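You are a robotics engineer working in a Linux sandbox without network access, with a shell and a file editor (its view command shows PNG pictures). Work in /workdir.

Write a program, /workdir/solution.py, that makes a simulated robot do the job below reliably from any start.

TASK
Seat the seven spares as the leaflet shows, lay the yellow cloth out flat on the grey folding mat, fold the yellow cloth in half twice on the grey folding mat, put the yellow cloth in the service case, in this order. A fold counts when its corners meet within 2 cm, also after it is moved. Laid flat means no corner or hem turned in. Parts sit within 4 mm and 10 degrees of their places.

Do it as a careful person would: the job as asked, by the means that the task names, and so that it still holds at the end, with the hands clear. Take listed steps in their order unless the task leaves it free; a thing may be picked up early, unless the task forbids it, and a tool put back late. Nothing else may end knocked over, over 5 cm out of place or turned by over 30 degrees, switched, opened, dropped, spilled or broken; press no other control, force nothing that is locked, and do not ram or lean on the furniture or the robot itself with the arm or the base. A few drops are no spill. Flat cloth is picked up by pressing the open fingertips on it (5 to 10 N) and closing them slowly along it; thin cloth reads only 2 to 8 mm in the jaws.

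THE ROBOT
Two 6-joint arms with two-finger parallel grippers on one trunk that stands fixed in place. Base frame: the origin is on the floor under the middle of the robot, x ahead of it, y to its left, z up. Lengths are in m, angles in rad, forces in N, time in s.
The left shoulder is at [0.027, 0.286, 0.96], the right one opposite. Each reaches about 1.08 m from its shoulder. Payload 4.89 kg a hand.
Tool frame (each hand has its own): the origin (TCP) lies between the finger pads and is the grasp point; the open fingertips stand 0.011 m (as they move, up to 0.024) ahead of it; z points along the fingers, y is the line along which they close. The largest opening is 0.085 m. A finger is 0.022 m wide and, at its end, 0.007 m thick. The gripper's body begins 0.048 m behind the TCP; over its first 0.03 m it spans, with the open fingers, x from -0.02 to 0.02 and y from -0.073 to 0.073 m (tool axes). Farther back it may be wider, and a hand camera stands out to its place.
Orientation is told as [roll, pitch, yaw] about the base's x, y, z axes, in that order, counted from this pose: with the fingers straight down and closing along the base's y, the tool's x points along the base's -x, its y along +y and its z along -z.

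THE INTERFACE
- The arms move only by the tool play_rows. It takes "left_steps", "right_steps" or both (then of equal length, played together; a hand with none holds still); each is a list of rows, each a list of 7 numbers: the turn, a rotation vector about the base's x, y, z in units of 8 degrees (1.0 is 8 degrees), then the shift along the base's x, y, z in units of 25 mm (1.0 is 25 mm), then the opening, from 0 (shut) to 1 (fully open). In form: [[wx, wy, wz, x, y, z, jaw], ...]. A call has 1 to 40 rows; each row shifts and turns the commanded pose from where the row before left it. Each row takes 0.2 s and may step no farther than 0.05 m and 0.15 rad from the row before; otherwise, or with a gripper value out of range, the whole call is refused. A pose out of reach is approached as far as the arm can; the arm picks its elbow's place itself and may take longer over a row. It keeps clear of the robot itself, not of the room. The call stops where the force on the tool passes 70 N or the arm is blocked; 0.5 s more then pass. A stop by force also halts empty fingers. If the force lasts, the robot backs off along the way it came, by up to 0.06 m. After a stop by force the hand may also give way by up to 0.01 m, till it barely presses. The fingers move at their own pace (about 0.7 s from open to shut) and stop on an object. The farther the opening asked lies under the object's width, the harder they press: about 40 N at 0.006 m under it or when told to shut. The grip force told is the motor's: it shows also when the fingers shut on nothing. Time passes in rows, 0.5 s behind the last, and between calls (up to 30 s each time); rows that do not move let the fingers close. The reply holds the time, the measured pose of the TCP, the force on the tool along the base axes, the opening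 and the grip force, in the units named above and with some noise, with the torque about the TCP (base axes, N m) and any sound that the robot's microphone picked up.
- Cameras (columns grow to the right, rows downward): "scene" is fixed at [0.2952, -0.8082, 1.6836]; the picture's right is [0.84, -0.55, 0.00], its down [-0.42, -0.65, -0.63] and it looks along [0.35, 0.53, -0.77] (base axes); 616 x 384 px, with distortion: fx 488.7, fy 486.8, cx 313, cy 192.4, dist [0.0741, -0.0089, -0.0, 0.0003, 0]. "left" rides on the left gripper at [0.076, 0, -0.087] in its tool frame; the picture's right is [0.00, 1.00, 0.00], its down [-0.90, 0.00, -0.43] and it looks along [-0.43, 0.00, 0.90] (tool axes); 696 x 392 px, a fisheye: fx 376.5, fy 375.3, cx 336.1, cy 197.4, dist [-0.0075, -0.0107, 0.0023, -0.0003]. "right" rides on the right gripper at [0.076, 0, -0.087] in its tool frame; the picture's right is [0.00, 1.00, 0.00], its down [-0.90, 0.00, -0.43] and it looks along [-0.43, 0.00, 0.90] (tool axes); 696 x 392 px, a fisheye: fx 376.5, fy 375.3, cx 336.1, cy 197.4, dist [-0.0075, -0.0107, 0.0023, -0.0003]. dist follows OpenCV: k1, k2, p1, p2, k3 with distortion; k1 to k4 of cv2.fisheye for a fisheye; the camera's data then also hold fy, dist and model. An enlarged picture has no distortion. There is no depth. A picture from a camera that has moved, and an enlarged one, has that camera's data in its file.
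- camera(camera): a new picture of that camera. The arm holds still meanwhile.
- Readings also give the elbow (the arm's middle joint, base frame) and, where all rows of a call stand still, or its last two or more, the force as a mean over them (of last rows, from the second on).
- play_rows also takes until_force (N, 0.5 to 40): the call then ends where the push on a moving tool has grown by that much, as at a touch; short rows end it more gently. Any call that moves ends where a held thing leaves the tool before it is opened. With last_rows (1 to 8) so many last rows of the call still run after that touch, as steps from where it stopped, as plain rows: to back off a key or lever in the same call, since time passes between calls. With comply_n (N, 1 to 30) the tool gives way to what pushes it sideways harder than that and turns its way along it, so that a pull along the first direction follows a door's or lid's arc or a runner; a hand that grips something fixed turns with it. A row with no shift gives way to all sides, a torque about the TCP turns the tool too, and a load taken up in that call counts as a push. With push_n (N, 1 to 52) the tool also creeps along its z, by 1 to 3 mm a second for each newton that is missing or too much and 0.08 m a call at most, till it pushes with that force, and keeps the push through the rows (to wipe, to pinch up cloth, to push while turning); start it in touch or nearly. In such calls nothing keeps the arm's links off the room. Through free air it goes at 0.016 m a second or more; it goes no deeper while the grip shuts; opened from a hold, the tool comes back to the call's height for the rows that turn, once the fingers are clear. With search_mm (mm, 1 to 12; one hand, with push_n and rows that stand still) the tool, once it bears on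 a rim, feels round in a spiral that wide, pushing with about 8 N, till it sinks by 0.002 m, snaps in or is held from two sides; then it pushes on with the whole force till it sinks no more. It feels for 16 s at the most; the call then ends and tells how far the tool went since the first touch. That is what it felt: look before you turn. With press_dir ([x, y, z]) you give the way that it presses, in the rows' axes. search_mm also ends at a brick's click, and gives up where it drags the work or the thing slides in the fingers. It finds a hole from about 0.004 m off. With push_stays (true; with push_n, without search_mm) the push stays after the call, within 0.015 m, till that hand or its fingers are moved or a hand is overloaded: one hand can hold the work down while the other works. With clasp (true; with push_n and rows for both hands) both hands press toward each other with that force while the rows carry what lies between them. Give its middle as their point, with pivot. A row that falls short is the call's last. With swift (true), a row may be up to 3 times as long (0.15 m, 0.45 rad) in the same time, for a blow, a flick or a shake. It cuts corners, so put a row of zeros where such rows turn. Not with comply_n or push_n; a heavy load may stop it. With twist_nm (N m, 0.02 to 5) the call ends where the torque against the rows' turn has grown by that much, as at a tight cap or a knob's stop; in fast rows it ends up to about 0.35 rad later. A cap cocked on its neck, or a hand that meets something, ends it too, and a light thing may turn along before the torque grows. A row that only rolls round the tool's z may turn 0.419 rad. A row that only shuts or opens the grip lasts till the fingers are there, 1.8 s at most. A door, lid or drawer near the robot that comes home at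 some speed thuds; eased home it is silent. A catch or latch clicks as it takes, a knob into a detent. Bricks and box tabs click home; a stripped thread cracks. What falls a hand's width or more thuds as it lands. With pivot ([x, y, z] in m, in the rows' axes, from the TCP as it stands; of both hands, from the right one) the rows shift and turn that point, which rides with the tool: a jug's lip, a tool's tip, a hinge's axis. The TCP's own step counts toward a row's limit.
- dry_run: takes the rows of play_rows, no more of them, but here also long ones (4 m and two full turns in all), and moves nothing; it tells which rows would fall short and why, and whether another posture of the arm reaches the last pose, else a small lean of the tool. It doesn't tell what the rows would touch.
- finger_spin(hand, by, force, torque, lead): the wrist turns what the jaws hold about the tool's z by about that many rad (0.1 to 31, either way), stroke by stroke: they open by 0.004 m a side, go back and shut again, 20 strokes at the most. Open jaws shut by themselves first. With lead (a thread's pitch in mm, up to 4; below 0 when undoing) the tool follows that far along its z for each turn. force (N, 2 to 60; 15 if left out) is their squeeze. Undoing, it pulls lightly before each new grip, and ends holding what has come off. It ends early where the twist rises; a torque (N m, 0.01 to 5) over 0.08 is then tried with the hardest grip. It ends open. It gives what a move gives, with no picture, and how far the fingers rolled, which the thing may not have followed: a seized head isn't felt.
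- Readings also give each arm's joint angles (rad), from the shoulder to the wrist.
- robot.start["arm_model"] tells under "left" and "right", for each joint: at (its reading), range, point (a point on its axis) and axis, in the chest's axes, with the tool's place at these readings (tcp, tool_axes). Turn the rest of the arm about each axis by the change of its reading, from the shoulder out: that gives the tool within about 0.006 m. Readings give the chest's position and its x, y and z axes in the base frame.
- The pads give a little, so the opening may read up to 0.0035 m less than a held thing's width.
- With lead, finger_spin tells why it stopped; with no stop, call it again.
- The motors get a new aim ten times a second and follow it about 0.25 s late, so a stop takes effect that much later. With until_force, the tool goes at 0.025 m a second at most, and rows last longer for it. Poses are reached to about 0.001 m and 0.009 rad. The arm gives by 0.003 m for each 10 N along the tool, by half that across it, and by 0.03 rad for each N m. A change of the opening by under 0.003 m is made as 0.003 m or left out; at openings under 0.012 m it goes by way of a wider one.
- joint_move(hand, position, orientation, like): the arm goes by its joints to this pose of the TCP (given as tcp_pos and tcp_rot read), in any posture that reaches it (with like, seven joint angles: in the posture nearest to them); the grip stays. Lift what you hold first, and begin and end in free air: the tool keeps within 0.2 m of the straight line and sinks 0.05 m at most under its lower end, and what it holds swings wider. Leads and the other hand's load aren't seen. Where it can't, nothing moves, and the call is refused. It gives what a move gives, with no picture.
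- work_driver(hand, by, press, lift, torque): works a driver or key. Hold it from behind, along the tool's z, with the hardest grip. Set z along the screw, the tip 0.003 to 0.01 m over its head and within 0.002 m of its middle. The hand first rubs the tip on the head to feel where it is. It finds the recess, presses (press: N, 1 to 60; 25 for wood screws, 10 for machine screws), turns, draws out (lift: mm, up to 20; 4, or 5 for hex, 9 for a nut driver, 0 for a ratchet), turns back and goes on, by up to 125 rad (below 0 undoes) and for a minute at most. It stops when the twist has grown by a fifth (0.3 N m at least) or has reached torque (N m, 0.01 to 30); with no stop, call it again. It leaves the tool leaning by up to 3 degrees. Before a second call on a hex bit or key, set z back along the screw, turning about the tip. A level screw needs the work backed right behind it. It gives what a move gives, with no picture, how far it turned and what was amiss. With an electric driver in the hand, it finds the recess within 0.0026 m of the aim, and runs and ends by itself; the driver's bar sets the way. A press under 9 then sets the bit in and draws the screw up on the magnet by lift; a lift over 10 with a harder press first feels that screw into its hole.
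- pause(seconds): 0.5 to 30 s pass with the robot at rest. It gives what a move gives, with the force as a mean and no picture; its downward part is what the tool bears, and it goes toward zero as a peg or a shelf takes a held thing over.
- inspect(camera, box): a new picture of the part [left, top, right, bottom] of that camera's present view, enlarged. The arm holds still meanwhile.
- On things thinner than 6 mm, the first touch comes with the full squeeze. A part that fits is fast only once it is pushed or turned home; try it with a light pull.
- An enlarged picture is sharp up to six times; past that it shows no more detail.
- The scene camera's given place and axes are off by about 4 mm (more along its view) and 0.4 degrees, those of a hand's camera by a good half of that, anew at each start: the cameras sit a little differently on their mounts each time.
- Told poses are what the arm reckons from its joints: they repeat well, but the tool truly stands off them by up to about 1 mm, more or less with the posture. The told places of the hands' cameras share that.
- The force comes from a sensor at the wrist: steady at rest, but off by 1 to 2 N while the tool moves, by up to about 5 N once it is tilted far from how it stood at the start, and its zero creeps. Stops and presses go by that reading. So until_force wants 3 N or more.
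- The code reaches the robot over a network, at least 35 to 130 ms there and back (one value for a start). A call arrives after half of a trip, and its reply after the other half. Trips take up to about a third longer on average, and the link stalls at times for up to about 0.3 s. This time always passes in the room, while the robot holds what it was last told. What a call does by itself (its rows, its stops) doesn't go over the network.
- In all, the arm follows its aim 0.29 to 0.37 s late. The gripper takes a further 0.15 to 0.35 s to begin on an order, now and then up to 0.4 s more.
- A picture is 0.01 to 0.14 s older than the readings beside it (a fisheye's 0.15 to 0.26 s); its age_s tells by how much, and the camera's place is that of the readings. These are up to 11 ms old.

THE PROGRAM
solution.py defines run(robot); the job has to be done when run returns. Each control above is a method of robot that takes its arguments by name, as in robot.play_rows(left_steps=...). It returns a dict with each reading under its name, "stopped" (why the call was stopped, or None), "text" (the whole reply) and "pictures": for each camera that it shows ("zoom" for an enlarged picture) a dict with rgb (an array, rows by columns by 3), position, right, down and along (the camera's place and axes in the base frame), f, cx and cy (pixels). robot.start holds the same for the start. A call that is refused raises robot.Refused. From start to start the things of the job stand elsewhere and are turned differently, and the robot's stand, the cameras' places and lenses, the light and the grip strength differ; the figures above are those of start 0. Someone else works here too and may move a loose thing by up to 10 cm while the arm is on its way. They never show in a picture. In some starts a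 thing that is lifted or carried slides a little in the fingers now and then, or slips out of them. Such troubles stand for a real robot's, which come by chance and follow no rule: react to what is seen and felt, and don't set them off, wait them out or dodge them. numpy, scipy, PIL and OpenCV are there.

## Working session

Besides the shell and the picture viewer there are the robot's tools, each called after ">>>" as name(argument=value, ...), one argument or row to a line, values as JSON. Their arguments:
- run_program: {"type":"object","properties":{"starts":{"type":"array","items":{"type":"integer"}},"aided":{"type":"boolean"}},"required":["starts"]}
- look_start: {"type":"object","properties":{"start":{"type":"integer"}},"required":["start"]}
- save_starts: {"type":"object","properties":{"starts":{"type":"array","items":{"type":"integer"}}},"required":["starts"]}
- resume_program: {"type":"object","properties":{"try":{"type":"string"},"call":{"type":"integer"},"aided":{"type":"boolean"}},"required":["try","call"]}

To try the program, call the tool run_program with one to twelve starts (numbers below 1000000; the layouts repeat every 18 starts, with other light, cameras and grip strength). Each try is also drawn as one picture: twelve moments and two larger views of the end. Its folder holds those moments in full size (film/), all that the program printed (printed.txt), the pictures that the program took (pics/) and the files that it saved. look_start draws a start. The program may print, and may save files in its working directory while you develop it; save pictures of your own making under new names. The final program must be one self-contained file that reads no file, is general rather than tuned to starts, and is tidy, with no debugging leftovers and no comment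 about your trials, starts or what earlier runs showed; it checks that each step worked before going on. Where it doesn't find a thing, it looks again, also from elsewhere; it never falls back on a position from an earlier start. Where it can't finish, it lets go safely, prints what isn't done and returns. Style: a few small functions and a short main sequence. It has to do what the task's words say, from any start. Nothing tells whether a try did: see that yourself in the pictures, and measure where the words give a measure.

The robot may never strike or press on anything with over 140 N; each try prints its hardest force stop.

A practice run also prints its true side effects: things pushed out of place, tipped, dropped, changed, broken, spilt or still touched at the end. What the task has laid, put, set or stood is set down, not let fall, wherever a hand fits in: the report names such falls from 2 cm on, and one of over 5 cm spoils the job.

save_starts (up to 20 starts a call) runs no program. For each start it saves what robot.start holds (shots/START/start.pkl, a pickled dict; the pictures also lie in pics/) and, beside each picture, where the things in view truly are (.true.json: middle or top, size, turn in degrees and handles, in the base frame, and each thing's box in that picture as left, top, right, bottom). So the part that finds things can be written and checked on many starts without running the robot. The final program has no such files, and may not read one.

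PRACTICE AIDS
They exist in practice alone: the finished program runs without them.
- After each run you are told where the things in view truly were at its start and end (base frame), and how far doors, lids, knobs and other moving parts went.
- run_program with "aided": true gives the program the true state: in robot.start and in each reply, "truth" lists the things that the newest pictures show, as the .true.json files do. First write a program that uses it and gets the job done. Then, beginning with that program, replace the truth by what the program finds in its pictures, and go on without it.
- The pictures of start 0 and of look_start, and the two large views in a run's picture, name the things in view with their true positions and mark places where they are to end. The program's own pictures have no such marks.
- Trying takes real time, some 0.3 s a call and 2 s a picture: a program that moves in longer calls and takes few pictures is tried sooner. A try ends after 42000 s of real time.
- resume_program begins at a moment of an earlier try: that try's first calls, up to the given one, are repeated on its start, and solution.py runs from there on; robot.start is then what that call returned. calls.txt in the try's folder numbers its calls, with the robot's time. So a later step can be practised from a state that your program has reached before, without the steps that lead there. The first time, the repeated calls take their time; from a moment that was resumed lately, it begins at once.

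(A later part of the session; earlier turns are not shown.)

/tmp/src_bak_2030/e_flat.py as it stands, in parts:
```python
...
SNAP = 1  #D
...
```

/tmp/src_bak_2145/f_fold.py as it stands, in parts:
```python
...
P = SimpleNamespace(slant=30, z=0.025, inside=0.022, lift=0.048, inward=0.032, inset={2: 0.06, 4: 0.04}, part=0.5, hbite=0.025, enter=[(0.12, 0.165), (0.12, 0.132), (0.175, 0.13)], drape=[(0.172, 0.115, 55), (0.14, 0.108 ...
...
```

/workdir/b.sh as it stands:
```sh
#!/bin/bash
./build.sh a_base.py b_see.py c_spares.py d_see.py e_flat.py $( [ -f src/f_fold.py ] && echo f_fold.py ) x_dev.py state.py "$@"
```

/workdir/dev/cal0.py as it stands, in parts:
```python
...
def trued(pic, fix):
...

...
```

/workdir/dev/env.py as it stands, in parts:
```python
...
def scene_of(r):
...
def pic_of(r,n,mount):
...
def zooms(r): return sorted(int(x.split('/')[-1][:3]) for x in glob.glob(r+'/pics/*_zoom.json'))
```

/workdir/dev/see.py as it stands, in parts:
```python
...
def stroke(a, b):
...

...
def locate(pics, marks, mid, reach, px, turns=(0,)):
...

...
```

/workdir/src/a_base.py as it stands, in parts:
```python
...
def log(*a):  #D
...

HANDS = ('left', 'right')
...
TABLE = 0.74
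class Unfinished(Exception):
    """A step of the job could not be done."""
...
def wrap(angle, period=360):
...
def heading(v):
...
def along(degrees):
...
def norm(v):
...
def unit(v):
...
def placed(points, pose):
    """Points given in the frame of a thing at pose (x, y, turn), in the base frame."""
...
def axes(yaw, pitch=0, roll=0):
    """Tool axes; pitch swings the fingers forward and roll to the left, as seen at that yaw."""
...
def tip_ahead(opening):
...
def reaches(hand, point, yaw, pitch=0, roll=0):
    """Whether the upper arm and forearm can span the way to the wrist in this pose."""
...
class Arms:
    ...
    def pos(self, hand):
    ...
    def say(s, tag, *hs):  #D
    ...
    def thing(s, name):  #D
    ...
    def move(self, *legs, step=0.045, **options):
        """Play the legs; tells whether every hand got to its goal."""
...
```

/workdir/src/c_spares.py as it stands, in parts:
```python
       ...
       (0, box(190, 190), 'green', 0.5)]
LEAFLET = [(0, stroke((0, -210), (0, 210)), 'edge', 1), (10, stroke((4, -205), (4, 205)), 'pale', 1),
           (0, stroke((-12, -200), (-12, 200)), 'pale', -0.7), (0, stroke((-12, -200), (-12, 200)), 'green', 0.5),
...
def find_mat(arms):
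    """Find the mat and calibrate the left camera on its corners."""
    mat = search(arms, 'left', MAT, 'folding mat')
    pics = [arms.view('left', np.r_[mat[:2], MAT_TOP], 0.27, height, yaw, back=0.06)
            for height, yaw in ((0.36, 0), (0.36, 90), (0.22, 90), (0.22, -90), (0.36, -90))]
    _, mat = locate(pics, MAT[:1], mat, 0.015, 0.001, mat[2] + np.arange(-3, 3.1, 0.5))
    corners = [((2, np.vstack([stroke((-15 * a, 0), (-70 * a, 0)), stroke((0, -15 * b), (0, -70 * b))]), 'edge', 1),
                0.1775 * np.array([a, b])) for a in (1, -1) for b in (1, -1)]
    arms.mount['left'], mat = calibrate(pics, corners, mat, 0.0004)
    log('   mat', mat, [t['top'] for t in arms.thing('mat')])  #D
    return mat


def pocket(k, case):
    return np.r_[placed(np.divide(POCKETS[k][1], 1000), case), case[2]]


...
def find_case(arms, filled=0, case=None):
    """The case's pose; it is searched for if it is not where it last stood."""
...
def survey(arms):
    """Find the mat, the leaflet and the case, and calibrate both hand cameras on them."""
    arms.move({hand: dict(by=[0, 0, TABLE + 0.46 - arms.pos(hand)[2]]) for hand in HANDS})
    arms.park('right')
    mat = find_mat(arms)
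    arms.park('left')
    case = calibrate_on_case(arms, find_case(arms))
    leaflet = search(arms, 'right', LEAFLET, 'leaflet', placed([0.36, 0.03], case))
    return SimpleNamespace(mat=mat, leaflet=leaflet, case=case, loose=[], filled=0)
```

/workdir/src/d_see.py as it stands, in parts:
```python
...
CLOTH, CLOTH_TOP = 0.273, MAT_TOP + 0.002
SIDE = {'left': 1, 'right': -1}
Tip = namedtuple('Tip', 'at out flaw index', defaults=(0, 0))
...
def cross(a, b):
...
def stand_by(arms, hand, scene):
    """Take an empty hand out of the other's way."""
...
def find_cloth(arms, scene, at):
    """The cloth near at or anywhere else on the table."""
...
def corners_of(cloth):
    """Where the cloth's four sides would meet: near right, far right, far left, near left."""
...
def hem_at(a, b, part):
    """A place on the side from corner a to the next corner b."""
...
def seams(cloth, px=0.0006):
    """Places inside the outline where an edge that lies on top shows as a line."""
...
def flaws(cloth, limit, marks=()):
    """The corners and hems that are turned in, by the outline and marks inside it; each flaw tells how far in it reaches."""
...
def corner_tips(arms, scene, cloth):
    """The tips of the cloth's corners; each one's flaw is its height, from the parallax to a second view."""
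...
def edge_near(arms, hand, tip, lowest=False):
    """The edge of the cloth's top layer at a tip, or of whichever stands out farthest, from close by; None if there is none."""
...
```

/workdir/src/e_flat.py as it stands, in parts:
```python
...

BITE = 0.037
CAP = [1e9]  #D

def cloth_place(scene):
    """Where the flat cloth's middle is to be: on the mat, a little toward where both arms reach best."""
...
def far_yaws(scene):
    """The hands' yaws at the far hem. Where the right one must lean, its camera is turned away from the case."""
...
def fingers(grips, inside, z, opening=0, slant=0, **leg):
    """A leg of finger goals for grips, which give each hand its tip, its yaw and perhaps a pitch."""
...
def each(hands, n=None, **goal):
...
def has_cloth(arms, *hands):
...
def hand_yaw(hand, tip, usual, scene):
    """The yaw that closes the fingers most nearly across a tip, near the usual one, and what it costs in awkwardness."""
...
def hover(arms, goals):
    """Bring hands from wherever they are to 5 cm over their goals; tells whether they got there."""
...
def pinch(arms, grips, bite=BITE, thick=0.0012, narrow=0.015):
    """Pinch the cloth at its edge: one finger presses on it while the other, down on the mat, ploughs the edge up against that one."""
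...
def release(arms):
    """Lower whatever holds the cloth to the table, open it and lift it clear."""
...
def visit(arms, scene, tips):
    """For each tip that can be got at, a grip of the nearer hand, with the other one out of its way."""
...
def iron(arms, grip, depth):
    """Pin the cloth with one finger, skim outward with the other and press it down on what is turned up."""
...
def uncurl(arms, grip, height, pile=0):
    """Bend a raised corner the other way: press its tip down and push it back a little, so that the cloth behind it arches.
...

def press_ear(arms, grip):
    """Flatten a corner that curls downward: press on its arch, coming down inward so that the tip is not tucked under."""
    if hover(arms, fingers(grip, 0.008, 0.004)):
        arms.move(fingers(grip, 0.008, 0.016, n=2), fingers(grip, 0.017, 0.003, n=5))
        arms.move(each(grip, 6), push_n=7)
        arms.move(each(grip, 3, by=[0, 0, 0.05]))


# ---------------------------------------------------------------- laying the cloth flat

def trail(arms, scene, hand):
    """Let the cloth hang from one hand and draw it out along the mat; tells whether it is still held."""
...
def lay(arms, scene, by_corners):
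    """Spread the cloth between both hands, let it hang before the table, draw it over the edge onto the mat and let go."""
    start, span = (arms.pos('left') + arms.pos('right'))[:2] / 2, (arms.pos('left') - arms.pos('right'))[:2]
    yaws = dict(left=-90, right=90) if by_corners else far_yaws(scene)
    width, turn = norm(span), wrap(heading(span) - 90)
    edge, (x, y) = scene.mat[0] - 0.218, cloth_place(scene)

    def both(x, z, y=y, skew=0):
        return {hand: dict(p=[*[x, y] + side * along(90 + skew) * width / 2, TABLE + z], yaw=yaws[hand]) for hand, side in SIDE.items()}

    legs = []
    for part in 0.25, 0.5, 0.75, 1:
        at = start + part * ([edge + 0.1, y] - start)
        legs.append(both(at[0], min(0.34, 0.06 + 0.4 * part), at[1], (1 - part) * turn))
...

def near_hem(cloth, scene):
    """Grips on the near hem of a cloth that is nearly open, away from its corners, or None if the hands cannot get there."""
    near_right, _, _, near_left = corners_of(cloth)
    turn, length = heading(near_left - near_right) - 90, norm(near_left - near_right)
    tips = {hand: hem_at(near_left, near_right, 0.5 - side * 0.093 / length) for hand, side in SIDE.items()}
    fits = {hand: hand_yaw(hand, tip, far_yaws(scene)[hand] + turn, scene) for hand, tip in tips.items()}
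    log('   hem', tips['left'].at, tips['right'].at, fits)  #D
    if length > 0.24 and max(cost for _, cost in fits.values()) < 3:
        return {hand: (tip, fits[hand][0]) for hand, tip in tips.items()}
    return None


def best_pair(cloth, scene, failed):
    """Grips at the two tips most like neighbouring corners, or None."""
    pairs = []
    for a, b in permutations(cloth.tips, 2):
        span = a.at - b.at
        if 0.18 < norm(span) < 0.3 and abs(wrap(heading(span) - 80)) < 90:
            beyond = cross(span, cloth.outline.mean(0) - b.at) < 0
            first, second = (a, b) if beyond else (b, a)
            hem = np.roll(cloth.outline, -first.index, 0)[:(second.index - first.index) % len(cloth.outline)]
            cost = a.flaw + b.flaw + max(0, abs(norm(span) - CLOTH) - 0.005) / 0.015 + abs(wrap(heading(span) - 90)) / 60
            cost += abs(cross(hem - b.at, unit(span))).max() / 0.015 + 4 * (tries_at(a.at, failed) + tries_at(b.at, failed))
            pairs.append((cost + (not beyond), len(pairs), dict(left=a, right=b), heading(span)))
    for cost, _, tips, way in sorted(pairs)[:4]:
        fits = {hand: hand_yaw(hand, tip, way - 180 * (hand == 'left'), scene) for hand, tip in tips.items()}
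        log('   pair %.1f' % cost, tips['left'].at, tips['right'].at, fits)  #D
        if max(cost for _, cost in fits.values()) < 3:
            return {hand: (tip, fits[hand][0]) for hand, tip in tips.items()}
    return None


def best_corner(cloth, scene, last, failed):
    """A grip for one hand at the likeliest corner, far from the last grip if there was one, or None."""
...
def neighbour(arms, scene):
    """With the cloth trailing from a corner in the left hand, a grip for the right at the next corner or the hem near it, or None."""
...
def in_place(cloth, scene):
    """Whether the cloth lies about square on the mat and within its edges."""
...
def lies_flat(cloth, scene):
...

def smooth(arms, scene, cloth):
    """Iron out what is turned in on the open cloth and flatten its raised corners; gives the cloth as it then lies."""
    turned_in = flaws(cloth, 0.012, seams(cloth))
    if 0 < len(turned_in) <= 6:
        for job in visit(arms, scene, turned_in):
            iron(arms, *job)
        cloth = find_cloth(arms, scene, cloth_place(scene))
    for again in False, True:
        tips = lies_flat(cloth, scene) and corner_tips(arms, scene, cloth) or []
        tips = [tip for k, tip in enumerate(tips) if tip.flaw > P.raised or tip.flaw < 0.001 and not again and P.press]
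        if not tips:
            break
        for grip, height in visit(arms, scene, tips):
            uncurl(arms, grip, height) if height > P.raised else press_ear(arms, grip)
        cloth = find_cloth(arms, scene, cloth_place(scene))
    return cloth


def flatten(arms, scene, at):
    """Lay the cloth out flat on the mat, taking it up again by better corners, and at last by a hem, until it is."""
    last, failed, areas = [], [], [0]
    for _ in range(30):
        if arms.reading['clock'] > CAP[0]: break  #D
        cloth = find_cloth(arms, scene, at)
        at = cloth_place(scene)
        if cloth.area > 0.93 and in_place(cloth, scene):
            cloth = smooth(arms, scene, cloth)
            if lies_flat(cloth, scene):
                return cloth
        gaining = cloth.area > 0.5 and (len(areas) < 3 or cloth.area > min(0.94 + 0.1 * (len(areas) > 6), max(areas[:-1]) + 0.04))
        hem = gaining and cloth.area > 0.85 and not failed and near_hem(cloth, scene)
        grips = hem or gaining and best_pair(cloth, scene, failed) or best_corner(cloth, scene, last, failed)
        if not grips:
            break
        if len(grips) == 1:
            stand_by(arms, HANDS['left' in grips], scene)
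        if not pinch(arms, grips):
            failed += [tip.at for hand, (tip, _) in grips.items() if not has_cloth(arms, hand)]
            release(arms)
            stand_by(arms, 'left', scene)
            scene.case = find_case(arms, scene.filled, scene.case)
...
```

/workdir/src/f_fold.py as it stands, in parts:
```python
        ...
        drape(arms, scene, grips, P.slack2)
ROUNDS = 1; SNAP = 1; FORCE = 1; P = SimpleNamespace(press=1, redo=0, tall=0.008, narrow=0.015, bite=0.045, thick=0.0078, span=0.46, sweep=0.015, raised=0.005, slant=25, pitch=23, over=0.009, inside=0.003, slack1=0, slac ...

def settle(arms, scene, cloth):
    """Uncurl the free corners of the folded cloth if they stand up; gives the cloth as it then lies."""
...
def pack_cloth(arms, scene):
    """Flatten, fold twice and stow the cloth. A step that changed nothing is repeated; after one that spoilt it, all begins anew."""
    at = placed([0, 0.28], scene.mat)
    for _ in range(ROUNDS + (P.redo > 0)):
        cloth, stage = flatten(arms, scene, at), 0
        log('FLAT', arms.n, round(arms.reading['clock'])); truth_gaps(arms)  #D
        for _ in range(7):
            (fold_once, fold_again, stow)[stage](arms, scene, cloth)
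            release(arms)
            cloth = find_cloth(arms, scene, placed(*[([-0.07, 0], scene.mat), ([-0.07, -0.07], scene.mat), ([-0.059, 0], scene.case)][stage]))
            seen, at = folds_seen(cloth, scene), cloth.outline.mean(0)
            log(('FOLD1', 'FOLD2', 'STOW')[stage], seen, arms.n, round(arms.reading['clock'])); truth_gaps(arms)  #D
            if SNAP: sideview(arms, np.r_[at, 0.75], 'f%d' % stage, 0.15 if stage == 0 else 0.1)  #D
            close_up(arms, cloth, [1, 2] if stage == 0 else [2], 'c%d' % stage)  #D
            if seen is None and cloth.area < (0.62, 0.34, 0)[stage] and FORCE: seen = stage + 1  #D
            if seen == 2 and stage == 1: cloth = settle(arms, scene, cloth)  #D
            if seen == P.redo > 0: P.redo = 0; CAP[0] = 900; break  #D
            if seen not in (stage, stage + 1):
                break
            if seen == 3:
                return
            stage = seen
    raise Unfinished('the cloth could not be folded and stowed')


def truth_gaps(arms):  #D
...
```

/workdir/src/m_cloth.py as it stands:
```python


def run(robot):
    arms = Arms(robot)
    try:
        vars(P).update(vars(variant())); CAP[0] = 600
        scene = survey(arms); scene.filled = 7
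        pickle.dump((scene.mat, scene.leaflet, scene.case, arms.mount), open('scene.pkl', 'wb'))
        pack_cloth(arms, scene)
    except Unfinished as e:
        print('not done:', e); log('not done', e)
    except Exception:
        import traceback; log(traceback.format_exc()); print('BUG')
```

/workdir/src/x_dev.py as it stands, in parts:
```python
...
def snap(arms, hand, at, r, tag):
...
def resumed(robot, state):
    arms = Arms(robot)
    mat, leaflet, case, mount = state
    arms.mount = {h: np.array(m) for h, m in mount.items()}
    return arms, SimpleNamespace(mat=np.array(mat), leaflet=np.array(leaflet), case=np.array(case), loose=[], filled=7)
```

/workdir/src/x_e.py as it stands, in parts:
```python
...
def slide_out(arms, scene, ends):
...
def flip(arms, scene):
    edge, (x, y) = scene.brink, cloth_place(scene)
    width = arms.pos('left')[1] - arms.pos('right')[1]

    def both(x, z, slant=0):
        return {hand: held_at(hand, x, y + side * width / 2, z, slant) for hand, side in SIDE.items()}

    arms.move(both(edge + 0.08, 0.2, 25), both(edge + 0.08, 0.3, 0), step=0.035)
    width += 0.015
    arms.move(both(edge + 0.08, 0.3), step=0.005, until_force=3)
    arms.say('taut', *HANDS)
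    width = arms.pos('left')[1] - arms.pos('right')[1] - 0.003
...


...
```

```bash
cd /workdir; cp -r src /tmp/src_bak_2200; python3 - <<'E'
import re
p='src/c_spares.py'; s=open(p).read()
s=s.replace('''LEAFLET = [(0, stroke((0, -210)''','''BRINK = [(0, stroke((0, -150), (0, 150)), 'edge', 1), (0, stroke((5, -150), (5, 150)), 'green', 1),
         (0, stroke((-5, -150), (-5, 150)), 'green', -1)]
LEAFLET = [(0, stroke((0, -210)''')
s=s.replace('''    """Find the mat and calibrate the left camera on its corners."""''','''    """Find the mat and the table's front edge, and calibrate the left camera on the mat's corners."""''')
s=s.replace('''    log('   mat', mat, [t['top'] for t in arms.thing('mat')])  #D
    return mat
''','''    log('   mat', mat, [t['top'] for t in arms.thing('mat')])  #D
    score, brink = locate([trued(pic, arms.mount['left']) for pic in pics], BRINK, mat[:2] - [0.24, 0], 0.06, 0.001)
    log('   brink', score, brink, brink[0] - mat[0])  #D
    if score < 0.4:
        raise Unfinished("the table's edge was not found")
    return mat, brink[0]
''')
s=s.replace("    mat = find_mat(arms)\n","    mat, brink = find_mat(arms)\n")
s=s.replace('"""Find the mat, the leaflet and the case, and','"""Find the mat, the table\'s edge, the leaflet and the case, and')
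s=s.replace("SimpleNamespace(mat=mat, leaflet","SimpleNamespace(mat=mat, brink=brink, leaflet")
open(p,'w').write(s)

p='src/x_dev.py'; s=open(p).read()
s=s.replace("SimpleNamespace(mat=np.array(mat), ","SimpleNamespace(mat=np.array(mat), brink=mat[0] - 0.218, ")
open(p,'w').write(s)

p='src/e_flat.py'; s=open(p).read()
s=s.replace("edge, (x, y) = scene.mat[0] - 0.218, cloth_place(scene)","edge, (x, y) = scene.brink, cloth_place(scene)")
# drop press_ear
a=s.index('def press_ear'); b=s.index('# ---------------------------------------------------------------- laying the cloth flat')
s=s[:a]+s[b:]
a=s.index('def near_hem')
s=s[:a]+'''def slide_out(arms, scene, hems):
    """Press on the cloth just inside two places of its hem and push them out over the table's edge; gives them as then seen."""
    span, middle = hems['left'].at - hems['right'].at, (hems['left'].at + hems['right'].at) / 2
    goal = np.array([scene.brink - P.hang, np.clip(middle[1], scene.mat[1] - 0.01, scene.mat[1] + 0.05)])

    def grips(part):
        pose = np.r_[middle + part * (goal - middle), (1 - part) * (heading(span) - 90)]
        return {hand: (Tip(placed([0, side * SPREAD], pose), along(pose[2] + 180)), pose[2] - 90 * side) for hand, side in SIDE.items()}

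    if not hover(arms, fingers(grips(0), 0.025, 0.004, 0.016)):
        return None
    arms.move(fingers(grips(0), 0.025, 0.015, 0.016, step=0.02), fingers(grips(0), 0.025, 0.004, 0.016, n=3))
    arms.move(each(HANDS, 4), *[fingers(grips(part), 0.025, 0.004, 0.016, step=0.015) for part in (1 / 3, 2 / 3, 1)], each(HANDS, 2), push_n=5)
    arms.say('slid', *HANDS)  #D
    arms.move(each(HANDS, 3, by=[-0.02, 0, 0.06]))
    seen = {hand: edge_near(arms, hand, tip, lowest=True) for hand, (tip, _) in grips(1).items()}
    log('   overhang', [tip and round((scene.brink - tip.at[0]) * 1000) for tip in seen.values()])  #D
    return seen if all(seen.values()) else None


def hem_grip(x, z, y, slant, **goal):
    """A leg with the fingertips of both hands on a line across the table, closing along x and slanted toward the robot."""
    return {hand: dict(p=[x, y + side * SPREAD, TABLE + z] - tip_ahead(0) * axes(-90 * side, 0, slant * side)[:, 2],
                       yaw=-90 * side, tilt=(0, slant * side), **goal) for hand, side in SIDE.items()}


def take_faces(arms, scene, y, slant):
    """Scoop up the hem that overhangs the table's edge and grip it by its faces, which does not crease it."""
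    def at(x, z, n=None, **goal):
        return dict(hem_grip(scene.brink + x, z, y, slant, **goal), n=n)

    if arms.move(at(-0.025, 0.06, w=0.05), at(-0.025, -0.004, w=0.05), step=0.025):
        arms.move(at(0.003, -0.002, w=0.05), step=0.012, until_force=8)
        arms.move(at(0.003, 0, 3, w=0.03), each(HANDS, 2), at(0, 0.005, 5, w=0.012), at(-0.001, 0.0065, 1), each(HANDS, w=0), each(HANDS, 2))
        arms.say('faces', *HANDS)  #D
        if SNAP: [snap(arms, h, np.r_[scene.brink, y + s * SPREAD, 0.75], 0.05, 'faces') for h, s in SIDE.items()]  #D
        if has_cloth(arms, *HANDS):
            return True
        arms.move(at(0, 0, 4, w=0.05), each(HANDS, 3))
    arms.move(at(-0.025, -0.004), at(-0.025, 0.08), step=0.025)
    return False


def turn_over(arms, scene, hems):
    """Take the near hem by its faces, let the cloth hang before the table and draw it onto the mat, other side up."""
    slant = np.interp(scene.brink, [0.37, 0.47], [18, P.face])
    for _ in range(3):
        hems = slide_out(arms, scene, hems)
        if not hems:
            return False
        y = (hems['left'].at[1] + hems['right'].at[1]) / 2
        if all(0.007 < scene.brink - tip.at[0] < 0.026 for tip in hems.values()) and take_faces(arms, scene, y, slant):
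            break
    else:
        return False
    edge, (x, middle) = scene.brink, cloth_place(scene)
    arms.move(dict(hem_grip(edge + 0.03, 0.1, y, slant), step=0.02), hem_grip(edge + 0.08, 0.2, middle, slant / 2),
              hem_grip(edge + 0.08, 0.3, middle, 0), step=0.035)
    arms.say('hung', *HANDS)  #D
    if has_cloth(arms, *HANDS):
        arms.move(hem_grip(edge - 0.04, 0.29, middle, 0), hem_grip(edge - 0.04, 0.12, middle, 0), hem_grip(edge + 0.05, 0.08, middle, 0), step=0.04)
    end = x + CLOTH / 2 - 0.012
    slant = next((slant for slant in range(50) if all(reaches(hand, goal['p'] + [0, 0, 0.02], goal['yaw'], *goal['tilt'])
                                                      for hand, goal in hem_grip(end, 0.02, middle, slant).items())), 50)
    arms.move(dict(hem_grip(end - 0.06, 0.06, middle, slant), step=0.03), hem_grip(end, 0.02, middle, slant), step=0.015)
    arms.say('laid', *HANDS)  #D
    arms.move(each(HANDS, w=0.06), each(HANDS, 3), each(HANDS, 3, by=[0, 0, 0.04]))
    return True


def near_hem(cloth):
    """A place for each hand on a straight hem that faces the robot, away from its corners; None if there is no such hem."""
    ends = []
    for a, b in permutations(cloth.tips, 2):
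        span, hem = a.at - b.at, np.roll(cloth.outline, -a.index, 0)[:(b.index - a.index) % len(cloth.outline)]
        bow = abs(cross(hem - b.at, unit(span))).max()
        if 0.24 < norm(span) < 0.29 and abs(wrap(heading(span) - 90)) < 40 and bow < 0.018 and a.flaw + b.flaw < 5:
            ends.append((a.flaw + b.flaw + bow / 0.008, a.at, b.at))
    if cloth.area > 0.85:
        ends = [(0, *corners_of(cloth)[[3, 0]])]
    if not ends:
        return None
    _, left, right = min(ends, key=lambda end: end[0])
    return {hand: hem_at(left, right, 0.5 - side * SPREAD / norm(left - right)) for hand, side in SIDE.items()}


def hem_pair(hems, scene):
    """Grips to pinch the hem at these places, or None if the hands cannot get there."""
    turn = heading(hems['left'].at - hems['right'].at) - 90
    fits = {hand: hand_yaw(hand, tip, far_yaws(scene)[hand] + turn, scene) for hand, tip in hems.items()}
    return {hand: (tip, fits[hand][0]) for hand, tip in hems.items()} if max(cost for _, cost in fits.values()) < 3 else None


'''+s[s.index('def best_pair'):]
a=s.index('def smooth')
s=s[:a]+'''def smooth(arms, scene, cloth):
    """Iron out what is turned in on the open cloth and flatten its raised corners; gives the cloth as it then lies."""
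    turned_in = flaws(cloth, 0.012, seams(cloth))
    if 0 < len(turned_in) <= 8:
        for job in visit(arms, scene, turned_in):
            iron(arms, *job)
        cloth = find_cloth(arms, scene, cloth_place(scene))
    for _ in range(2):
        raised = [tip for tip in corner_tips(arms, scene, cloth) if tip.flaw > P.raised]
        if not raised:
            break
        for job in visit(arms, scene, raised):
            uncurl(arms, *job)
        cloth = find_cloth(arms, scene, cloth_place(scene))
    return cloth


def flatten(arms, scene, at):
    """Lay the cloth out flat on the mat: take it up by ever better corners until it is open, then smooth both its sides."""
    last, failed, areas, turns = [], [], [0], 0
    for _ in range(30):
        if arms.reading['clock'] > CAP[0]: break  #D
        cloth = find_cloth(arms, scene, at)
        at = cloth_place(scene)
        if turns and cloth.area > 0.85 and in_place(cloth, scene):
            cloth = smooth(arms, scene, cloth)
            log('SMOOTH', turns, arms.n, round(arms.reading['clock'])); truth_gaps(arms)  #D
            if turns >= P.turns and lies_flat(cloth, scene):
                return cloth
        gaining = cloth.area > 0.5 and (len(areas) < 3 or cloth.area > min(0.9 + 0.2 * (len(areas) > 7), max(areas[:-1]) + 0.04))
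        hems = gaining and len(failed) < 2 and near_hem(cloth)
        if hems and scene.brink > 0.39 and not failed:
            if turn_over(arms, scene, hems):
                last, areas, turns = [], areas + [cloth.area], turns + 1
            else:
                failed.append(hems['left'].at)
            continue
        hem = hems and cloth.area > 0.85 and hem_pair(hems, scene)
        grips = hem or gaining and best_pair(cloth, scene, failed) or best_corner(cloth, scene, last, failed)
        if not grips:
            break
        if len(grips) == 1:
            stand_by(arms, HANDS['left' in grips], scene)
        if not pinch(arms, grips):
            failed += [tip.at for hand, (tip, _) in grips.items() if not has_cloth(arms, hand)]
            release(arms)
            stand_by(arms, 'left', scene)
            scene.case = find_case(arms, scene.filled, scene.case)
        elif len(grips) == 2:
            lay(arms, scene, not hem)
            last, failed, areas, turns = [], [], areas + [cloth.area], P.turns if hem else 0
        else:
            last, failed, areas, turns = [arms.pos(hand)[:2] for hand in grips if trail(arms, scene, hand)], [], [0], 0
            grips = has_cloth(arms, 'left') and neighbour(arms, scene)
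            if grips and pinch(arms, grips):
                lay(arms, scene, True)
                last = []
        release(arms)
    raise Unfinished('the cloth could not be laid flat')
'''
s=s.replace("BITE = 0.037\n","BITE, SPREAD = 0.037, 0.096\n")
open(p,'w').write(s)

p='src/f_fold.py'; s=open(p).read()
s=s.replace("P = SimpleNamespace(press=1, redo=0,","P = SimpleNamespace(hang=0.018, face=45, turns=2, redo=0,")
s=s.replace("            if seen == 2 and stage == 1: cloth = settle(arms, scene, cloth)  #D\n","")
open(p,'w').write(s)
E
sed -i 's/CAP\[0\] = 600/CAP[0] = 620/' src/m_cloth.py
./b.sh x_v.py m_cloth.py
python3 - <<'E'
# offline check of the brink finder on saved top views
exec(open('dev/env.py').read())
for r in sorted(glob.glob('runs/095_*'))[:12]:
    sc,m=scene_of(r)
    pics=[pic_of(r,n,m['left']) for n in zooms(r)[:5]]
    s,b=locate(pics,BRINK,sc.mat[:2]-[0.24,0],0.06,0.001)
    print(r,round(float(s),2),round(b[0]-sc.mat[0],4),sc.mat)
E
```

```text
1696 solution.py
runs/095_start72 0.84 -0.218 [ 0.6897 -0.0055 -0.1263]
runs/095_start73 0.92 -0.218 [0.7868 0.1426 0.0627]
runs/095_start74 0.83 -0.217 [0.6367 0.145  0.0324]
runs/095_start75 0.61 -0.218 [ 0.7878  0.0927 -0.0798]
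runs/095_start77 0.84 -0.218 [0.6881 0.0921 0.0958]
runs/095_start79 0.76 -0.218 [0.7384 0.0451 0.1414]
runs/095_start80 0.6 -0.215 [ 0.7873 -0.0066  0.0498]
runs/095_start81 0.59 -0.218 [ 0.688   0.0421 -0.2145]
runs/095_start85 0.59 -0.218 [0.7393 0.1929 0.0532]
runs/095_start86 0.74 -0.218 [ 0.6869  0.1929 -0.1726]
runs/095_start88 0.59 -0.218 [ 0.7898  0.0927 -0.1543]
runs/095_start89 0.89 -0.217 [0.4887 0.1419 0.0397]
```

```bash
cd /workdir; for i in $(seq 12); do echo "turns=2"; done > queue.txt
```

```text
(no output)
```

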